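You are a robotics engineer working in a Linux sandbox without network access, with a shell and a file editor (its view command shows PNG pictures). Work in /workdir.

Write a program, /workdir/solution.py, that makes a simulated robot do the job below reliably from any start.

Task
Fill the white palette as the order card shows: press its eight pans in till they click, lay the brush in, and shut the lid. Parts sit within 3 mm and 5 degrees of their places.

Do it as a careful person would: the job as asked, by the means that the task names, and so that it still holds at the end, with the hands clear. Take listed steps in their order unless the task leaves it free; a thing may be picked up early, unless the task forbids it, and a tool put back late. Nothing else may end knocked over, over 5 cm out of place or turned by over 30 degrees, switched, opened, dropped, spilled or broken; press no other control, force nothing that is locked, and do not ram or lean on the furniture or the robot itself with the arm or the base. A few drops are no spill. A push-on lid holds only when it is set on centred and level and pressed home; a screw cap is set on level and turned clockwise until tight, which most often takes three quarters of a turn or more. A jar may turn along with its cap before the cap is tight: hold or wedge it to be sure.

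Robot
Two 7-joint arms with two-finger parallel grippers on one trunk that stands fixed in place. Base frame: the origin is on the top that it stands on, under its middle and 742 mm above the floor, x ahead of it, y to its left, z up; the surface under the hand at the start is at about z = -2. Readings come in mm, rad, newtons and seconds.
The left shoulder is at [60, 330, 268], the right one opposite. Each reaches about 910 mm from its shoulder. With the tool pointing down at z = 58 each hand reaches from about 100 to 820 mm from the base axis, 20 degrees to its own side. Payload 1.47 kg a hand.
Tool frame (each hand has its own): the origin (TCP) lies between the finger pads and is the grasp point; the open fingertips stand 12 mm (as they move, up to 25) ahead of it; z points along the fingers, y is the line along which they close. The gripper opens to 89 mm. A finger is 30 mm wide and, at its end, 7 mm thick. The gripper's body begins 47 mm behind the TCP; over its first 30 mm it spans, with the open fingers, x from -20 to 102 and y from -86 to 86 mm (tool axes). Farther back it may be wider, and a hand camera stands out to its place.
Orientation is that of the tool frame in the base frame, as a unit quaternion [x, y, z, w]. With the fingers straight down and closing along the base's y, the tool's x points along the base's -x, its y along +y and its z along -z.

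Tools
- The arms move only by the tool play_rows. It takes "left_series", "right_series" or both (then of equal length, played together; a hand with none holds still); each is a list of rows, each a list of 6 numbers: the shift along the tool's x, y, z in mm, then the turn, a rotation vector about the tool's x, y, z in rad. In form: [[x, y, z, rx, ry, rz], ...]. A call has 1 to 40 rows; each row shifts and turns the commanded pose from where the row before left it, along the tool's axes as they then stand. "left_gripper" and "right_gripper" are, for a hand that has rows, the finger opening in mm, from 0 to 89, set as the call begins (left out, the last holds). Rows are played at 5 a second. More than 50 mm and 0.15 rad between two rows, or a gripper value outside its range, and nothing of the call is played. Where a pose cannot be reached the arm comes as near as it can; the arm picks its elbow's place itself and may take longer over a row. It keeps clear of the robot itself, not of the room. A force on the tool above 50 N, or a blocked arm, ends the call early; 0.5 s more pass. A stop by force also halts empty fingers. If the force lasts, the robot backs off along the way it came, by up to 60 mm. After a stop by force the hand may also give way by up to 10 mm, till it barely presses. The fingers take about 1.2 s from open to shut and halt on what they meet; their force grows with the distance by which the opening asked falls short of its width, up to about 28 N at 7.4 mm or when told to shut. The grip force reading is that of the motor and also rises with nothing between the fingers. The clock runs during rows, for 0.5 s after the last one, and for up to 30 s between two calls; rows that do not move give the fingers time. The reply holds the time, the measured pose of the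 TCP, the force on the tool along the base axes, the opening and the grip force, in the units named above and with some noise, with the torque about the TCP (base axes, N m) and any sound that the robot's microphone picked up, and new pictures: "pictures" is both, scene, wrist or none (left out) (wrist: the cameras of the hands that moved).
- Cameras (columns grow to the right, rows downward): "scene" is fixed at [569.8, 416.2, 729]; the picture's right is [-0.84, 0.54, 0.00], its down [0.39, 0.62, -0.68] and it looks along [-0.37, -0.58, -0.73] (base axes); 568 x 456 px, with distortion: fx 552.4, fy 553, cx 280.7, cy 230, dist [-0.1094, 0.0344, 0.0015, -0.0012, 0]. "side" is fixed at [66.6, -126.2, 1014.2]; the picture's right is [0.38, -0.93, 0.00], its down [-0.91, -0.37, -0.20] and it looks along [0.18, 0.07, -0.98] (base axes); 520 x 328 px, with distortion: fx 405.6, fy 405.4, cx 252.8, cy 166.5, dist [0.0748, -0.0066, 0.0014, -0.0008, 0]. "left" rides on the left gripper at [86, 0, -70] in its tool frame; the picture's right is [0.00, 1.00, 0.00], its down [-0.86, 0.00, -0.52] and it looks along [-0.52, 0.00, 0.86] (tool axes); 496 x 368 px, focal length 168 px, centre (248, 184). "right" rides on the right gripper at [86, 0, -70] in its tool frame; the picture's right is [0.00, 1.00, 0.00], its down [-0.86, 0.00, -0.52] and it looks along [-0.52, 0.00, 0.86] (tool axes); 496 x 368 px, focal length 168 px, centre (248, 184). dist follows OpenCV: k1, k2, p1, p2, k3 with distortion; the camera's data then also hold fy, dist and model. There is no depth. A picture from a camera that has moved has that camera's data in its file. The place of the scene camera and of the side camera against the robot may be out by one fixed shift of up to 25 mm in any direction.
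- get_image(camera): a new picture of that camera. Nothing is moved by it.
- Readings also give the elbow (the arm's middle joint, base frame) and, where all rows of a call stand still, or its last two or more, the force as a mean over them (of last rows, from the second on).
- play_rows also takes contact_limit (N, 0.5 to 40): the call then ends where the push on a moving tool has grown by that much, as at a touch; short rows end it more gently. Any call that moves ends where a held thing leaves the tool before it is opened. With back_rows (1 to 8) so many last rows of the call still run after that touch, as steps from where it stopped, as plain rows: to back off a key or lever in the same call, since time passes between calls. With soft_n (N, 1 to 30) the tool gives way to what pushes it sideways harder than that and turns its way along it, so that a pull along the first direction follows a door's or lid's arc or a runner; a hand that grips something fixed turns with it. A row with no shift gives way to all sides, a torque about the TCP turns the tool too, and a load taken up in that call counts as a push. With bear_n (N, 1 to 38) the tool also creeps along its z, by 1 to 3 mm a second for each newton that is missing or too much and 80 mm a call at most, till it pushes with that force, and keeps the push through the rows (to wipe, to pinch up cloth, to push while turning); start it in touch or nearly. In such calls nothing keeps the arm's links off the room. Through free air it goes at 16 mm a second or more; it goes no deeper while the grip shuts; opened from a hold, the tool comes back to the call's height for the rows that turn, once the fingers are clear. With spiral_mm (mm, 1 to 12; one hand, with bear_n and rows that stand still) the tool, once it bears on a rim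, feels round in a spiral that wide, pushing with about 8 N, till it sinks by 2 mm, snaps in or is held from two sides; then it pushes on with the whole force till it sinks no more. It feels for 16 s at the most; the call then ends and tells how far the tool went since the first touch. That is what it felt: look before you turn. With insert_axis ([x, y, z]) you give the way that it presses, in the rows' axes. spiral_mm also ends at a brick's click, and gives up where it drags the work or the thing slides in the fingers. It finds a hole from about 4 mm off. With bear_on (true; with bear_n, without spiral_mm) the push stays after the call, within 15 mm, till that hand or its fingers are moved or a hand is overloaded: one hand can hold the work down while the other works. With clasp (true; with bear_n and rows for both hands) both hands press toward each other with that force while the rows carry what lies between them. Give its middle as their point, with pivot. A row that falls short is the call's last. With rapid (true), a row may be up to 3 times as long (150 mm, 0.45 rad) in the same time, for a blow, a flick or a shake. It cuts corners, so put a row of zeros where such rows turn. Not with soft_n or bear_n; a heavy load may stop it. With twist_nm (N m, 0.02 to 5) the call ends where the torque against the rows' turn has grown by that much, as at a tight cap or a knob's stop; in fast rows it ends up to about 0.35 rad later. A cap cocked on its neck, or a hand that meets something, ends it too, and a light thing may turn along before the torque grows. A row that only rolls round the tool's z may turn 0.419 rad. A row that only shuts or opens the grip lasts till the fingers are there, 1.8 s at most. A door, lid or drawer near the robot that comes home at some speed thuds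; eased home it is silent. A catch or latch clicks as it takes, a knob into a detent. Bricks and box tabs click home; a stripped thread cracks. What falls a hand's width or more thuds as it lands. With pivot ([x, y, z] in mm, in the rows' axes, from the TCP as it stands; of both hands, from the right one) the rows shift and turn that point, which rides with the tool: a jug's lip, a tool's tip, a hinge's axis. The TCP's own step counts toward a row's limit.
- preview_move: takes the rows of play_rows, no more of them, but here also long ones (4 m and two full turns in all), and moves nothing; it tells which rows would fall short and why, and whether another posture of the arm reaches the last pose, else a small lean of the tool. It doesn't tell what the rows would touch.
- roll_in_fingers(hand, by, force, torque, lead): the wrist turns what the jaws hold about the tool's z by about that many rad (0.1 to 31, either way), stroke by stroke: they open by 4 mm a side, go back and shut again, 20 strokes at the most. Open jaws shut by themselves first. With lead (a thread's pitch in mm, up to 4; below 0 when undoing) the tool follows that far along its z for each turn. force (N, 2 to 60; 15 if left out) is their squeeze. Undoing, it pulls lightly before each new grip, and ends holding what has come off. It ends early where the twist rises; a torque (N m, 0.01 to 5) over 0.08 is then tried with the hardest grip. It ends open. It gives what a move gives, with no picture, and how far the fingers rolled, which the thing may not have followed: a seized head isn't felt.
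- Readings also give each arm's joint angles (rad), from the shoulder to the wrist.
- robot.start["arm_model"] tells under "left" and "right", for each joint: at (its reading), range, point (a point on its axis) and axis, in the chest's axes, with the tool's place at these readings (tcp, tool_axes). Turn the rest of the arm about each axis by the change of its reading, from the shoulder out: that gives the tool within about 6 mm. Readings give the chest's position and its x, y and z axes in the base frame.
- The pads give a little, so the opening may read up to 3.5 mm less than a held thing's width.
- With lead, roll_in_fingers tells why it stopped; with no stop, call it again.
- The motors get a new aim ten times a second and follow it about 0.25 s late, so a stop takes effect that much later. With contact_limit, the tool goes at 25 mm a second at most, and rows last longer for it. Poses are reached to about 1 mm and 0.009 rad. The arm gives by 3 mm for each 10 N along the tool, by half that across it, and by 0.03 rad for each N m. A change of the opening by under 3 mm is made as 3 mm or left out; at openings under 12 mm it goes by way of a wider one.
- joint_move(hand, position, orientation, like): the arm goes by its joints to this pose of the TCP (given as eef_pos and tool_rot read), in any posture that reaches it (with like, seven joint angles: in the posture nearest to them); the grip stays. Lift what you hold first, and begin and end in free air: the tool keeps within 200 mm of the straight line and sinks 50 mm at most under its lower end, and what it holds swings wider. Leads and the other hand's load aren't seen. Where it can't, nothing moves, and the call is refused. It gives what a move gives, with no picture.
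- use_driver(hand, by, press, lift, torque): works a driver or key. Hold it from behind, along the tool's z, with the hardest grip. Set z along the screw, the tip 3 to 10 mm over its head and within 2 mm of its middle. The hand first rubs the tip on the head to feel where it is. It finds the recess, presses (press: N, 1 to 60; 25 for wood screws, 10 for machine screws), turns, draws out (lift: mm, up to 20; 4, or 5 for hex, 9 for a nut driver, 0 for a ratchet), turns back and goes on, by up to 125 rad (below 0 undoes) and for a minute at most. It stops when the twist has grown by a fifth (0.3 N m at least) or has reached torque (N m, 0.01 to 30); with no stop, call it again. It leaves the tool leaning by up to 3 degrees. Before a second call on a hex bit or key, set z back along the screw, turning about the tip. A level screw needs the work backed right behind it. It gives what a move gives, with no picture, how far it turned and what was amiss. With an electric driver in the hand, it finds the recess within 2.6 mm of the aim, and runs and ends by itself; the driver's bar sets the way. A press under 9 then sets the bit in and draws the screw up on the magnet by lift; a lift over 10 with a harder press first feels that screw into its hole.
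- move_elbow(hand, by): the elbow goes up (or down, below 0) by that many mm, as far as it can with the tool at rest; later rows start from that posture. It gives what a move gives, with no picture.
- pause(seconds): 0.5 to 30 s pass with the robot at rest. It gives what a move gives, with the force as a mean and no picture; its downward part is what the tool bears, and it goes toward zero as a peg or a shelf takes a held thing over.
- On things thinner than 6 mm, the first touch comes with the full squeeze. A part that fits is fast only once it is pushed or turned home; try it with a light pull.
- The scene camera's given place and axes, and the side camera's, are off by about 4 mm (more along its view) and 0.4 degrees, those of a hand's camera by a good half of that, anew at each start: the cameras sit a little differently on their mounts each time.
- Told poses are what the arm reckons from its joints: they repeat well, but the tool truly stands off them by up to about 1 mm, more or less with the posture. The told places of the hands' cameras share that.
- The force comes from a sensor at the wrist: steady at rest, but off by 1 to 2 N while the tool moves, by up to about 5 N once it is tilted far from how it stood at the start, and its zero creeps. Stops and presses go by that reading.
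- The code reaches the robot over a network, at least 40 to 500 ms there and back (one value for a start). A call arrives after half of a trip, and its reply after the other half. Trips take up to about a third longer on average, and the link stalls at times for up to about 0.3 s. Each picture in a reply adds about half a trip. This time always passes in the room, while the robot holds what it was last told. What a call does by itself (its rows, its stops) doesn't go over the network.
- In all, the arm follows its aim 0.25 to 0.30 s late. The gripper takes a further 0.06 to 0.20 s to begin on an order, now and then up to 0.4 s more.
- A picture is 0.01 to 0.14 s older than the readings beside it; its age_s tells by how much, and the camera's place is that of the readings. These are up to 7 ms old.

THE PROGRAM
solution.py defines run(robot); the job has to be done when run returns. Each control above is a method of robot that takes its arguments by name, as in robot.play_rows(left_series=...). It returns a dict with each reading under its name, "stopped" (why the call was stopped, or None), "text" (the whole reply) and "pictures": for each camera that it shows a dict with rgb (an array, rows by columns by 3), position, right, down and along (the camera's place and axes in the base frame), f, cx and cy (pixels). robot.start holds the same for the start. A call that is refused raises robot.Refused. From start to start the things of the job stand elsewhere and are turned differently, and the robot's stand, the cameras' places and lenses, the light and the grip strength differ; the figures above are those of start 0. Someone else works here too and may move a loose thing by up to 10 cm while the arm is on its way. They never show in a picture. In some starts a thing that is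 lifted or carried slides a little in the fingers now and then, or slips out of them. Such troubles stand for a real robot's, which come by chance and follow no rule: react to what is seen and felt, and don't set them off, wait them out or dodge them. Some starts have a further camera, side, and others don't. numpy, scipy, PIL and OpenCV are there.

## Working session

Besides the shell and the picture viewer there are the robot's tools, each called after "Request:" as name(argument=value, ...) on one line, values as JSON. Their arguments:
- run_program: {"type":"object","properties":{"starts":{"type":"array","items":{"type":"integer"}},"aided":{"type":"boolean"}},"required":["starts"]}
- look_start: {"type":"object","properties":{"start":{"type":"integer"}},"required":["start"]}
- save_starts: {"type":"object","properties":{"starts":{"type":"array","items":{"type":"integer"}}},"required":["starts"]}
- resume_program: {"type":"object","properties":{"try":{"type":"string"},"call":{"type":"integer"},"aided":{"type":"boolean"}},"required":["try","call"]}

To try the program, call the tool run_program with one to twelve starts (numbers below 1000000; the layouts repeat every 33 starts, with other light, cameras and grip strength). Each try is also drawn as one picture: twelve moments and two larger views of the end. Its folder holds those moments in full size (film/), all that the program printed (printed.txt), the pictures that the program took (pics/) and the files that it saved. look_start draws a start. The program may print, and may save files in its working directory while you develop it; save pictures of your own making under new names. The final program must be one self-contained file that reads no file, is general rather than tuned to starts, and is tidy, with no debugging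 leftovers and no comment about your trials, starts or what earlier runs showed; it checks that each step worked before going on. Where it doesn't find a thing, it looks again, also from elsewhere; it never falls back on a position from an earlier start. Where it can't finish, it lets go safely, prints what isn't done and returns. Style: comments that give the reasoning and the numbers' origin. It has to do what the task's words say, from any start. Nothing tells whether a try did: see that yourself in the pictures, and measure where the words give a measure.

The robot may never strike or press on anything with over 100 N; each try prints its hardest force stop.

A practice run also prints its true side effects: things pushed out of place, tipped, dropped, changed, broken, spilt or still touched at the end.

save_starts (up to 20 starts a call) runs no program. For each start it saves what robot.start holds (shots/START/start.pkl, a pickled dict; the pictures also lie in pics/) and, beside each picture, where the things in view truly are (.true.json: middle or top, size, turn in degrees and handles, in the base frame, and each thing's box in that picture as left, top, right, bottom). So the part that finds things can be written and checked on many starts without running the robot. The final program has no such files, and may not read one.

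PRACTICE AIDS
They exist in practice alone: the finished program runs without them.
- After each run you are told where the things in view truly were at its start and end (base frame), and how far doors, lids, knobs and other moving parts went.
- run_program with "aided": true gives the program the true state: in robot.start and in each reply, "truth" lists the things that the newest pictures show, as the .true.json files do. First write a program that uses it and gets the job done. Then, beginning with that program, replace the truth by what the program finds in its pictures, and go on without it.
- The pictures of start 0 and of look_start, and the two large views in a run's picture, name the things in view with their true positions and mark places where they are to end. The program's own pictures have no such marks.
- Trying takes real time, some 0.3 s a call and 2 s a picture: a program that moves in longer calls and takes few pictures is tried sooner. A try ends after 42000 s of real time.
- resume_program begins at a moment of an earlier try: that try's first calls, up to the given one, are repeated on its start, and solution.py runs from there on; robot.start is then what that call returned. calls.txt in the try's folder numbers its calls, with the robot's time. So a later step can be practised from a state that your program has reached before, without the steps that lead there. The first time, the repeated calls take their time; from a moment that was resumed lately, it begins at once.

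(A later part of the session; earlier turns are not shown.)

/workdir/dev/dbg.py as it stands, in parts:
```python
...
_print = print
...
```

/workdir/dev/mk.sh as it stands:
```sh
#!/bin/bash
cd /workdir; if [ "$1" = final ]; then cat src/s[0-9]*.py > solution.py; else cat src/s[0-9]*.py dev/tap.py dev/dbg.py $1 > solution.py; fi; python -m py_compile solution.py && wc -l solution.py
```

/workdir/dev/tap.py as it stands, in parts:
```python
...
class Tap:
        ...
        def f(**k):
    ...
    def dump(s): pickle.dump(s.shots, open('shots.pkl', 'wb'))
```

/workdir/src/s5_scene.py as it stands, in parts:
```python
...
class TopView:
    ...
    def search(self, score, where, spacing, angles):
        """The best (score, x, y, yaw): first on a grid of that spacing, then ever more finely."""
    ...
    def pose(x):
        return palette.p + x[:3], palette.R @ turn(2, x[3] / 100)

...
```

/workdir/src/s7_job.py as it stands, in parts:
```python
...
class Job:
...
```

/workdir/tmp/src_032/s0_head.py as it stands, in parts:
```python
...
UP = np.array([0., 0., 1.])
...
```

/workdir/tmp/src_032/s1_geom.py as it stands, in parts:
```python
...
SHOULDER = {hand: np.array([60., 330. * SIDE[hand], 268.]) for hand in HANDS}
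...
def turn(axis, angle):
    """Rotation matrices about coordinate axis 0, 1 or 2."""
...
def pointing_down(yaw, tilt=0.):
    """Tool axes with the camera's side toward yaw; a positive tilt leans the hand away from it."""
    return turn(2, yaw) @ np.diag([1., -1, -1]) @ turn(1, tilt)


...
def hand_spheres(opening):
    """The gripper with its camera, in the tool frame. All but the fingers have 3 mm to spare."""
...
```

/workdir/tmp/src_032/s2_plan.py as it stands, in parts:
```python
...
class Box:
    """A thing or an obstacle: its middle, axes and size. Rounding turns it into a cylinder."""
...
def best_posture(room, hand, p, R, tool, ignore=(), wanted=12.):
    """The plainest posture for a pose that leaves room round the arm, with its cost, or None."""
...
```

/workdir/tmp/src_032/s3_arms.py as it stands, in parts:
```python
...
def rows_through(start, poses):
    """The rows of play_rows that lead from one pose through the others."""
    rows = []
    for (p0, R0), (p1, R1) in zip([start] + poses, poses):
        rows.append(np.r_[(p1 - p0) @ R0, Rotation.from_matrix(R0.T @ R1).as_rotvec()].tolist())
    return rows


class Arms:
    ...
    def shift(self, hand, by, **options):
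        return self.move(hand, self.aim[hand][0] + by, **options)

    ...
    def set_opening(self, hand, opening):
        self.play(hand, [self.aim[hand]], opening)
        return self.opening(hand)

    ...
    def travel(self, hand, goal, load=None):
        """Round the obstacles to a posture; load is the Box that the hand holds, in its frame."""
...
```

```bash
cd /workdir && cat dev/x_base2.py; cat > dev/x_g3.py <<'E'


def _run(robot):
    job=Job(robot);arms=job.arms;room=job.room;h='right';p0,R0=arms.aim[h]
    import re
    def first(P):
        t=robot.preview_move(**{h+'_series':rows_through(arms.aim[h],P)})['text']
        m=re.search(r'rows? (\d+)',t);return (int(m.group(1))-1 if m and 'short' in t else None),t
    for w in (26,0,45):
        arms.set_opening(h,w)
        rad=(p0-SHOULDER[h])*[1,1,0];rad/=np.linalg.norm(rad)
        for nm,d in (('z',R0[:,2]),('down',-UP),('in',-rad),('side',-R0[:,1]*np.sign(R0[:,1]@rad))):
            i,t=first([(p0+d*k,R0) for k in range(1,41)])
            _print(w,nm,i,t[:330] if nm=='z' and w==26 else '')
E
dev/mk.sh dev/x_g3.py
```

```text
def _run(robot):
    job=Job(robot);arms=job.arms;room=job.room;out=[];hand='left';room.table=-1.
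    for h in HANDS:
        if arms.pose(h)[0][2] < 315: arms.move(h, np.r_[arms.aim[h][0][:2], 320], step=45)
    room.fixed = [card_block(card_at(400, 0), 900), Box((480, 0, 50), np.eye(3), (700, 1800, 130))]
    arms.park(OTHER[hand]);c=SHOULDER[hand]*[1,1,0];e=turn(2,np.radians(143))[:,0]
    for quarter,sg in ((2,1),(0,-1),(0,1),(2,-1)):
      for dyaw in (0,-.2,.2):
        pan=Box((-21,391,4),turn(2,np.radians(-27)+dyaw),PAN)
        p,R=Grip(quarter,sg*.62,0,False).pose(pan);f=best_posture(room,hand,p+60*e+60*UP,R,hand_spheres(60))
        if f is None: print('no posture',quarter,sg);continue
        try: arms.travel(hand,f[0])
        except Setback: print('no way',quarter,sg);continue
        for play in (0,8,14):
            arms.set_opening(hand,PAN[1-quarter%2]+play)
            for tilt,shift in itertools.product((.45,.55,.65,.8) if sg>0 else (.45,.55,.62),(0,5,-5)):
                p,R=Grip(quarter,sg*tilt,shift,False).pose(pan)
                for wn,way in (('z',-R[:,2]),('flat',e*.85+.5*UP)):
                    P=[(p+d*way,R) for d in range(40,0,-4)]+[(p-d*UP,R) for d in (0,3,8)]
                    t=robot.preview_move(**{hand+'_series':rows_through(arms.aim[hand],P)})['text']
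                    out.append((quarter,dyaw,play,sg*tilt,shift,wn,P,t))
    pickle.dump(out,open('guard.pkl','wb'))
2271 solution.py
```

Request:
resume_program(try="034_start207", call=294)

```text
start 207: the program ran to its end; ended at 534 s after 15 calls; force stops 0; side effects: none; picture: runs/035_start207/film.png
truly, at the start (base frame, mm): refill palette middle [285.0, 184.0, 0.0], turned -72.0 degrees; double brush middle [117.0, -238.0, 0.0], turned -30.0 degrees; white eyeshadow pan middle [194.0, 14.0, -1.0], turned -153.0 degrees; pink eyeshadow pan middle [405.0, 450.0, -1.0], turned -66.0 degrees; gold eyeshadow pan middle [217.0, 478.0, -1.0], turned 27.0 degrees; orange eyeshadow pan middle [146.0, 174.0, -1.0], turned -9.0 degrees; teal eyeshadow pan middle [294.0, 342.0, -1.0], turned 128.0 degrees; brown eyeshadow pan middle [332.0, -64.0, -1.0], turned -30.0 degrees; purple eyeshadow pan middle [340.0, 30.0, -1.0], turned -71.0 degrees; black eyeshadow pan middle [325.0, 556.0, -1.0], turned -92.0 degrees; refill palette lid middle [362.0, 209.0, 37.0], turned to 125.8 degrees (shut 0.0, open 135.0); order card middle [590.0, 238.0, 127.0], turned -104.0 degrees; green eyeshadow pan middle [249.0, -39.0, -1.0], turned -96.0 degrees; blue eyeshadow pan middle [234.0, 367.0, -1.0], turned -99.0 degrees; carton of empty palettes middle [605.0, 609.0, 49.0], turned -102.0 degrees; brush stand middle [209.0, -144.0, 2.0], turned -8.0 degrees
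truly, at the end (base frame, mm): refill palette middle [285.0, 185.0, 0.0], turned -72.0 degrees; double brush middle [117.0, -238.0, 0.0], turned -30.0 degrees; white eyeshadow pan middle [238.0, 258.0, 3.0], turned 108.0 degrees; pink eyeshadow pan middle [245.0, 236.0, 3.0], turned -72.0 degrees; gold eyeshadow pan middle [252.0, 213.0, 3.0], turned 108.0 degrees; orange eyeshadow pan middle [260.0, 190.0, 3.0], turned 108.0 degrees; teal eyeshadow pan middle [267.0, 167.0, 3.0], turned 108.0 degrees; brown eyeshadow pan middle [274.0, 144.0, 3.0], turned 108.0 degrees; purple eyeshadow pan middle [282.0, 121.0, 3.0], turned -73.0 degrees; black eyeshadow pan middle [289.0, 98.0, 3.0], turned -72.0 degrees; brush stand middle [209.0, -144.0, 2.0], turned -8.0 degrees; green eyeshadow pan middle [249.0, -39.0, -1.0], turned -96.0 degrees; carton of brushes middle [472.0, -291.0, 39.0], turned -87.0 degrees
truly, parts that move: refill palette lid turns from 0 (shut) to 135 (open) degrees: 125.8 at the start, 125.8 to 135 on the way, 135 at the end
26 z None every row is in reach
26 down None 
26 in None 
26 side None 
0 z None 
0 down None 
0 in None 
0 side None 
45 z None 
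45 down None 
45 in None 
45 side None 

time 532.7 cpu 1
```

```bash
cd /workdir && cat > dev/x_g3.py <<'E'


def _run(robot):
    job=Job(robot);arms=job.arms;room=job.room;h='right';p0,R0=arms.aim[h];_print(p0,room.posture)
    for w in (26,):
        arms.set_opening(h,w)
        rad=(p0-SHOULDER[h])*[1,1,0];rad/=np.linalg.norm(rad)
        for nm,d in (('z',R0[:,2]),('down',-UP),('in',-rad),('side',-R0[:,1]*np.sign(R0[:,1]@rad))):
            for st in (1,4):
                _print(w,nm,st,robot.preview_move(**{h+'_series':rows_through(arms.aim[h],[(p0+d*k,R0) for k in range(st,41,st)])})['text'][:200])
    for k in ({},):
        try: arms.shift(h,30*R0[:,2],step=4,**k)
        except Setback: pass
        _print(arms.pose(h)[0],[l for l in arms.reading['text'].split('\n') if 'reach' in l])
E
dev/mk.sh dev/x_g3.py
```

```text
2271 solution.py
```

Request:
resume_program(try="034_start207", call=294)

```text
start 207: the program ran to its end; ended at 532 s after 10 calls; force stops 0; side effects: none; picture: runs/036_start207/film.png
truly, at the start (base frame, mm): refill palette middle [285.0, 184.0, 0.0], turned -72.0 degrees; double brush middle [117.0, -238.0, 0.0], turned -30.0 degrees; white eyeshadow pan middle [194.0, 14.0, -1.0], turned -153.0 degrees; pink eyeshadow pan middle [405.0, 450.0, -1.0], turned -66.0 degrees; gold eyeshadow pan middle [217.0, 478.0, -1.0], turned 27.0 degrees; orange eyeshadow pan middle [146.0, 174.0, -1.0], turned -9.0 degrees; teal eyeshadow pan middle [294.0, 342.0, -1.0], turned 128.0 degrees; brown eyeshadow pan middle [332.0, -64.0, -1.0], turned -30.0 degrees; purple eyeshadow pan middle [340.0, 30.0, -1.0], turned -71.0 degrees; black eyeshadow pan middle [325.0, 556.0, -1.0], turned -92.0 degrees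; refill palette lid middle [362.0, 209.0, 37.0], turned to 125.8 degrees (shut 0.0, open 135.0); order card middle [590.0, 238.0, 127.0], turned -104.0 degrees; green eyeshadow pan middle [249.0, -39.0, -1.0], turned -96.0 degrees; blue eyeshadow pan middle [234.0, 367.0, -1.0], turned -99.0 degrees; carton of empty palettes middle [605.0, 609.0, 49.0], turned -102.0 degrees; brush stand middle [209.0, -144.0, 2.0], turned -8.0 degrees
truly, at the end (base frame, mm): refill palette middle [285.0, 185.0, 0.0], turned -72.0 degrees; double brush middle [117.0, -238.0, 0.0], turned -30.0 degrees; white eyeshadow pan middle [238.0, 258.0, 3.0], turned 108.0 degrees; pink eyeshadow pan middle [245.0, 236.0, 3.0], turned -72.0 degrees; gold eyeshadow pan middle [252.0, 213.0, 3.0], turned 108.0 degrees; orange eyeshadow pan middle [260.0, 190.0, 3.0], turned 108.0 degrees; teal eyeshadow pan middle [267.0, 167.0, 3.0], turned 108.0 degrees; brown eyeshadow pan middle [274.0, 144.0, 3.0], turned 108.0 degrees; purple eyeshadow pan middle [282.0, 121.0, 3.0], turned -73.0 degrees; black eyeshadow pan middle [289.0, 98.0, 3.0], turned -72.0 degrees; brush stand middle [209.0, -144.0, 2.0], turned -8.0 degrees; green eyeshadow pan middle [249.0, -39.0, -1.0], turned -96.0 degrees; carton of brushes middle [472.0, -291.0, 39.0], turned -87.0 degrees
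truly, parts that move: refill palette lid turns from 0 (shut) to 135 (open) degrees: 125.8 at the start, 125.8 to 125.8 on the way, 125.8 at the end
[  72.5 -210.8   56.6] {'left': array([-2.85,  0.2 ,  1.25,  1.94,  0.06,  1.14, -0.04]), 'right': array([ 1.78, -0.44,  0.35,  3.05, -0.21,  1.08,  2.72])}
26 z 1 every row is in reach
26 z 4 right hand would fall short: row 6, 7, 8, 9, 10 (row 6: the arm would meet the robot's body; short by 4.0 mm and 0.0 rad; no clear posture reaches the last pose from here; it does with the tool turned
26 down 1 every row is in reach
26 down 4 every row is in reach
26 in 1 every row is in reach
26 in 4 right hand would fall short: row 3, 4, 5, 6, 7, 8, 9, 10 (row 3: the arm would meet the robot's body; short by 4.0 mm and 0.0 rad; no clear posture reaches the last pose from here)
26 side 1 every row is in reach
26 side 4 right hand would fall short: row 3, 4, 5, 6, 7, 8, 9, 10 (row 3: the arm would meet the robot's body; short by 4.0 mm and 0.0 rad; no clear posture reaches the last pose from here)
[  81.1 -215.4   42.8] ["right hand out of reach, approached as far as the arm can: row 6 (row 6: the arm would meet the robot's body; short by 4.0 mm and 0.0 rad)"]

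time 531.3 cpu 0
```

```bash
cd /workdir && cat > dev/x_g3.py <<'E'


def _run(robot):
    job=Job(robot);arms=job.arms;room=job.room;h='right';out=[];c=SHOULDER[h]*[1,1,0];room.table=-6.
    arms.shift(h,-40*arms.aim[h][1][:,2])
    room.fixed = [Box((480, 200, 50), np.eye(3), (500, 500, 130)),Box((560, -300, 50), np.eye(3), (300, 500, 130)),Box((200,-100,0),np.eye(3),(400,400,40))]
    for ang in np.radians([120,105,90,75,60,45,30,15,0,-30,-45,-90,-120,-143]):
        e=turn(2,ang)[:,0]
        for dy,sg in ((np.pi,1),(0,-1),(np.pi/2+.4,1),(-np.pi/2-.4,1),(np.pi/2-.4,-1),(-np.pi/2+.4,-1)):
            R=pointing_down(ang+dy,.62*sg);f=best_posture(room,h,c+170*e+75*UP,R,hand_spheres(50))
            if f is None: continue
            try: arms.travel(h,f[0])
            except Setback: continue
            for w in (26,48):
                arms.set_opening(h,w)
                for tilt in ((.65,.8) if sg>0 else (-.62,)):
                    R=pointing_down(ang+dy,tilt);P=[(c+r*e+22*UP,R) for r in np.arange(160,60,-3.5)]
                    out.append((ang,dy,tilt,w,P,room.posture[h],robot.preview_move(**{h+'_series':rows_through(arms.aim[h],P)})['text']))
    pickle.dump(out,open('guard.pkl','wb'))
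E
dev/mk.sh dev/x_g3.py
```

```text
2276 solution.py
```

Request:
resume_program(try="034_start207", call=294)

```text
start 207: the program ran to its end; ended at 1391 s after 616 calls; force stops 0; side effects: none; picture: runs/037_start207/film.png
truly, at the start (base frame, mm): refill palette middle [285.0, 184.0, 0.0], turned -72.0 degrees; double brush middle [117.0, -238.0, 0.0], turned -30.0 degrees; white eyeshadow pan middle [194.0, 14.0, -1.0], turned -153.0 degrees; pink eyeshadow pan middle [405.0, 450.0, -1.0], turned -66.0 degrees; gold eyeshadow pan middle [217.0, 478.0, -1.0], turned 27.0 degrees; orange eyeshadow pan middle [146.0, 174.0, -1.0], turned -9.0 degrees; teal eyeshadow pan middle [294.0, 342.0, -1.0], turned 128.0 degrees; brown eyeshadow pan middle [332.0, -64.0, -1.0], turned -30.0 degrees; purple eyeshadow pan middle [340.0, 30.0, -1.0], turned -71.0 degrees; black eyeshadow pan middle [325.0, 556.0, -1.0], turned -92.0 degrees; refill palette lid middle [362.0, 209.0, 37.0], turned to 125.8 degrees (shut 0.0, open 135.0); order card middle [590.0, 238.0, 127.0], turned -104.0 degrees; green eyeshadow pan middle [249.0, -39.0, -1.0], turned -96.0 degrees; blue eyeshadow pan middle [234.0, 367.0, -1.0], turned -99.0 degrees; carton of empty palettes middle [605.0, 609.0, 49.0], turned -102.0 degrees; brush stand middle [209.0, -144.0, 2.0], turned -8.0 degrees
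truly, at the end (base frame, mm): refill palette middle [285.0, 185.0, 0.0], turned -72.0 degrees; double brush middle [117.0, -238.0, 0.0], turned -30.0 degrees; white eyeshadow pan middle [238.0, 258.0, 3.0], turned 108.0 degrees; pink eyeshadow pan middle [245.0, 236.0, 3.0], turned -72.0 degrees; gold eyeshadow pan middle [252.0, 213.0, 3.0], turned 108.0 degrees; orange eyeshadow pan middle [260.0, 190.0, 3.0], turned 108.0 degrees; teal eyeshadow pan middle [267.0, 167.0, 3.0], turned 108.0 degrees; brown eyeshadow pan middle [274.0, 144.0, 3.0], turned 108.0 degrees; purple eyeshadow pan middle [282.0, 121.0, 3.0], turned -73.0 degrees; black eyeshadow pan middle [289.0, 98.0, 3.0], turned -72.0 degrees; brush stand middle [209.0, -144.0, 2.0], turned -8.0 degrees
truly, parts that move: refill palette lid turns from 0 (shut) to 135 (open) degrees: 125.8 at the start, 125.8 to 135 on the way, 135 at the end

time 1390.0 cpu 25
```

```bash
cd /workdir && ls && wc -l src/* && cat src/s0* src/s1*
```

```text
__pycache__
dev
pics
runs
shots
solution.py
src
start0
tmp
    44 src/s0_head.py
   163 src/s1_geom.py
   483 src/s2_plan.py
   159 src/s3_arms.py
   155 src/s4_view.py
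   453 src/s5_scene.py
   268 src/s6_eyes.py
   426 src/s7_job.py
  2151 total
"""Fill the eyeshadow palette as the order card shows, lay the brush in and shut the lid.

Lengths are in mm, angles in rad and forces in N. The file has four parts:
geometry of the arms, motion planning, vision, and the job itself.
"""
import collections
import contextlib
import copy
import itertools

import cv2
import numpy as np
from scipy import ndimage
from scipy.optimize import least_squares, linear_sum_assignment
from scipy.sparse.csgraph import dijkstra
from scipy.spatial.transform import Rotation
from scipy.special import ndtr

# ---------------------------------------------------------------------------------------------
# Sizes of the parts, measured in close-up pictures and by touch. The palette's frame has its
# origin on the table under the middle of the deck, u along the row of wells, v toward the hinge.
# ---------------------------------------------------------------------------------------------
DECK = np.array([206., 92., 8.])
WELL = np.array([21., 35.])
WELL_U = np.arange(-84., 85., 24.)
WELL_V = -22.5
TROUGH = np.array([132.4, 40.])
TROUGH_V = 22.3
HINGE = np.array([0., 47., 9.5])
LID_LENGTH, LID_THICKNESS = 93., 9.5
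LID_OPEN, LID_STOP = np.radians([126, 135])
PAN = np.array([20., 34., 10.])
BRUSH = np.array([128., 12., 12.])
HANDLE = np.array([70., 12.])
BRUSH_STAND = np.array([70., 36., 15.])
CARD_WIDTH, CARD_LENGTH, CARD_SLOPE = 420., 300., np.radians(62)
SWATCH = np.array([36., 64.])
SWATCH_U, SWATCH_V = 44.5 * np.arange(-3.5, 4), 132.  # on the card's face, from the middle of its foot

UP = np.array([0., 0., 1.])


class Setback(Exception):
    """A step didn't work out; the job takes a new look and tries again."""


# =============================================================================================
# Geometry of the arms
# =============================================================================================
# From robot.start["arm_model"]: joints turn about z and y by turns, LINKS leads from each joint
# to the next, and the left arm is the right one's mirror image.
HANDS = ('left', 'right')
OTHER = {'left': 'right', 'right': 'left'}
SIDE = {'left': 1., 'right': -1.}
SHOULDER = {hand: np.array([60., 330. * SIDE[hand], 268.]) for hand in HANDS}
SENSE = {'left': np.array([-1., 1, -1, 1, -1, 1, -1]), 'right': np.ones(7)}
LINKS = np.array([[0, 0, 0], [0, 0, 0], [0, 0, 293], [52.5, 0, 0], [-77.5, 0, 342.5], [0, 0, 0],
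                  [-76, 0, 97]])
TOOL_LENGTH = 149.8
JOINT_MIN = np.array([-3.054, -2.024, -3.054, -.052, -3.054, -1.658, -3.054])
JOINT_MAX = np.array([3.054, 2.059, 3.054, 3.159, 3.054, 3.106, 3.054])
# Rows that run the last joint into its stop make the elbow swing down, hence its wide margin.
JOINT_MARGIN = np.array([.1, .08, .1, .03, .1, .08, .22])


def turn(axis, angle):
    """Rotation matrices about coordinate axis 0, 1 or 2."""
    angle = np.asarray(angle, float)
    R = np.zeros(angle.shape + (3, 3))
    i, j = (axis + 1) % 3, (axis + 2) % 3
    R[..., axis, axis] = 1
    R[..., i, i] = R[..., j, j] = np.cos(angle)
    R[..., j, i] = np.sin(angle)
    R[..., i, j] = -np.sin(angle)
    return R


def wrap(angle, period=2 * np.pi):
    return (angle + period / 2) % period - period / 2


def heading(vector):
    return np.arctan2(vector[1], vector[0])


def pointing_down(yaw, tilt=0.):
    """Tool axes with the camera's side toward yaw; a positive tilt leans the hand away from it."""
    return turn(2, yaw) @ np.diag([1., -1, -1]) @ turn(1, tilt)


def finger_reach(opening):
    """How far the fingertips stand ahead of the TCP: they swing on links 55 mm long."""
    return np.sqrt(55 ** 2 - (opening / 2 - 9) ** 2) - 29.7


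def low_corner(R, opening):
    """From the TCP to the fingertips' lowest point, or to their middle if they are level."""
    return R @ [-15 * np.sign(R[2, 0].round(1)), 0, finger_reach(opening)]


def link_frames(hand, q):
    """Origins and axes of the seven links and, last, of the tool, for one posture or many."""
    q = np.asarray(q) * SENSE[hand]
    p, R, frames = SHOULDER[hand], np.broadcast_to(np.eye(3), q.shape[:-1] + (3, 3)), []
    for i in range(7):
        p = p + R @ LINKS[i]
        R = R @ turn(1 if i % 2 else 2, q[..., i])
        frames.append((p, R))
    return frames + [(p + R[..., 2] * TOOL_LENGTH, R * [-1, -1, 1])]


def postures(hand, p, R, step=.03):
    """All postures that reach a pose, in closed form for each sampled angle of the last joint."""
    upright = wrap(heading(p - SHOULDER[hand]) - heading(R[:, 1]) - np.pi / 2)
    q7 = np.arange(-3., 3., step) + (upright + 3) % step
    R6 = (R * [-1, -1, 1]) @ turn(2, -q7)
    wrist = p - R[:, 2] * TOOL_LENGTH - R6 @ LINKS[6] - SHOULDER[hand]
    span = np.linalg.norm(wrist, axis=1, keepdims=True)
    # The distance from shoulder to wrist fixes the elbow's angle.
    upper, fore = LINKS[2] + LINKS[3], LINKS[4]
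    bend = (span[:, 0] ** 2 - upper @ upper - fore @ fore) / (2 * np.sqrt(upper @ upper * fore @ fore))
    q4 = np.arccos(np.clip(bend, -1, 1)) + np.arctan2(upper[0], upper[2]) - np.arctan2(fore[0], fore[2])
    R4 = turn(1, q4)
    line = (upper + R4 @ fore) / span
    across = np.broadcast_to([0., 1, 0], line.shape)
    plane = np.stack([line, across, np.cross(line, across)], -1)
    # The arm's plane swivels about that line until the forearm is square to the sixth axis.
    forearm = np.einsum('nji,nj->ni', plane, R4[..., 2])
    e1 = wrist / span
    along = (R6[..., 1] * e1).sum(1, keepdims=True)
    square = R6[..., 1] - along * e1
    size = np.linalg.norm(square, axis=1, keepdims=True) + 1e-9
    square /= size
    cosine = -forearm[:, :1] * along / (forearm[:, 2:] * size + 1e-12)
    valid = (abs(bend) < .99) & (abs(cosine[:, 0]) < 1)
    found = []
    for swivel in (1, -1):
        e3 = cosine * square + swivel * np.sqrt(np.clip(1 - cosine ** 2, 0, 1)) * np.cross(e1, square)
        R3 = np.stack([e1, np.cross(e3, e1), e3], -1) @ plane.transpose(0, 2, 1)
        W = (R3 @ R4).transpose(0, 2, 1) @ R6
        q5, q6 = np.arctan2(-W[:, 0, 1], W[:, 1, 1]), np.arctan2(-W[:, 2, 0], W[:, 2, 2])
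        for s in (1, -1):
            q1, q3 = np.arctan2(s * R3[:, 1, 2], s * R3[:, 0, 2]), np.arctan2(s * R3[:, 2, 1], -s * R3[:, 2, 0])
            q2 = s * np.arccos(np.clip(R3[:, 2, 2], -1, 1))
            found.append(np.stack([q1, q2, q3, q4, q5, q6, q7], 1)[valid] * SENSE[hand])
    q = np.concatenate(found)
    return q[((q > JOINT_MIN + JOINT_MARGIN) & (q < JOINT_MAX - JOINT_MARGIN)).all(1)]


def strain(q):
    """How far a posture is from the plain one: elbow up and the whole arm in one upright plane."""
    return q[..., 2] ** 2 + .3 * q[..., 4] ** 2


def plain_posture(hand, p, R):
    q = postures(hand, p, R)
    return q[np.argmin(strain(q))] if len(q) else None


def nearest_posture(hand, p, R, like):
    q = postures(hand, p, R, .015)
    return q[np.argmin(((q - like) ** 2).sum(1))] if len(q) else None


def capsule(a, b, radius):
    """Spheres (x, y, z, radius) along a line, close enough together to pass for a rod."""
    count = int(np.linalg.norm(np.subtract(b, a)) / (.8 * radius)) + 2
    return np.linspace([*a, radius], [*b, radius], count)


# The right arm's outline as (link, end, end, radius), fitted to pictures of the robot.
ARM_SHAPE = [(0, (0, 0, -225), (0, 0, 0), 49), (1, (0, 0, 0), (0, 76, 0), 48),
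             (1, (0, 82, 0), (0, 72, 105), 40), (1, (0, 55, 110), (0, 0, 110), 45),
             (1, (0, 0, 140), (0, 0, 175), 45), (2, (0, 0, -88), (52.5, 0, 0), 45),
             (3, (0, -36, 0), (0, -70, 0), 44), (3, (0, -85, 0), (-77.5, -80, 100), 34),
             (3, (-77.5, -65, 100), (-77.5, 0, 100), 42), (4, (0, 0, -210), (0, 0, -150), 40),
             (4, (0, -15, -130), (0, -62, -70), 30), (4, (0, -62, -46), (0, -62, 0), 30),
             (4, (0, -52, 0), (0, -26, 0), 39), (5, (0, 0, 0), (-76, 0, -5), 40),
             (5, (-76, 0, 25), (-76, 0, 85), 40)]
ARM_SPHERES = [np.concatenate([capsule(*rod) for k, *rod in ARM_SHAPE if k == link]) for link in range(6)]
# The robot's own guard halts an arm about 5 mm from itself and 30 mm from the other arm.
ARM_ROOM, ROOM_BETWEEN_ARMS = 7., 33.


def hand_spheres(opening):
    """The gripper with its camera, in the tool frame. All but the fingers have 3 mm to spare."""
    y, z = opening / 2, finger_reach(opening)
    finger = [(x, y + 3.5, z - 3.5, 3.7) for x in (-12, -4, 4, 12)]
    finger += [(x, y + 6.5, z - back, 7.5) for x in (-8, 8) for back in (15, 27, 39)]
    finger += [(0, y + 13, z - 51, 17), (0, y + 27, z - 69, 20), (0, 40 + y / 2, -68, 20),
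               (0, 28, -69, 25), (0, 14, -100, 40), (0, 42, -135, 16)]
    body = [(0, 0, -69, 25), (0, 0, -135, 42), (-42, 0, -95, 26), (-42, 0, -122, 26),
            (92, 0, -82, 29), (62, 0, -104, 18)]
    return np.concatenate([finger, np.multiply(finger, [1, -1, 1, 1]), body])


def placed(spheres, p, R):
    return p[..., None, :] + spheres[:, :3] @ np.swapaxes(R, -1, -2)


def arm_spheres(hand, q, tool):
    """Centres (posture, sphere, xyz) and radii of an arm and of the spheres on its tool."""
    frames = link_frames(hand, np.atleast_2d(q))
    mirror = [1, -SIDE[hand], 1, 1]
    centres = [placed(spheres * mirror, *frame) for spheres, frame in zip(ARM_SPHERES, frames)]
    radii = [spheres[:, 3] for spheres in ARM_SPHERES]
    return np.concatenate(centres + [placed(tool, *frames[-1])], 1), np.concatenate(radii + [tool[:, 3]])
```

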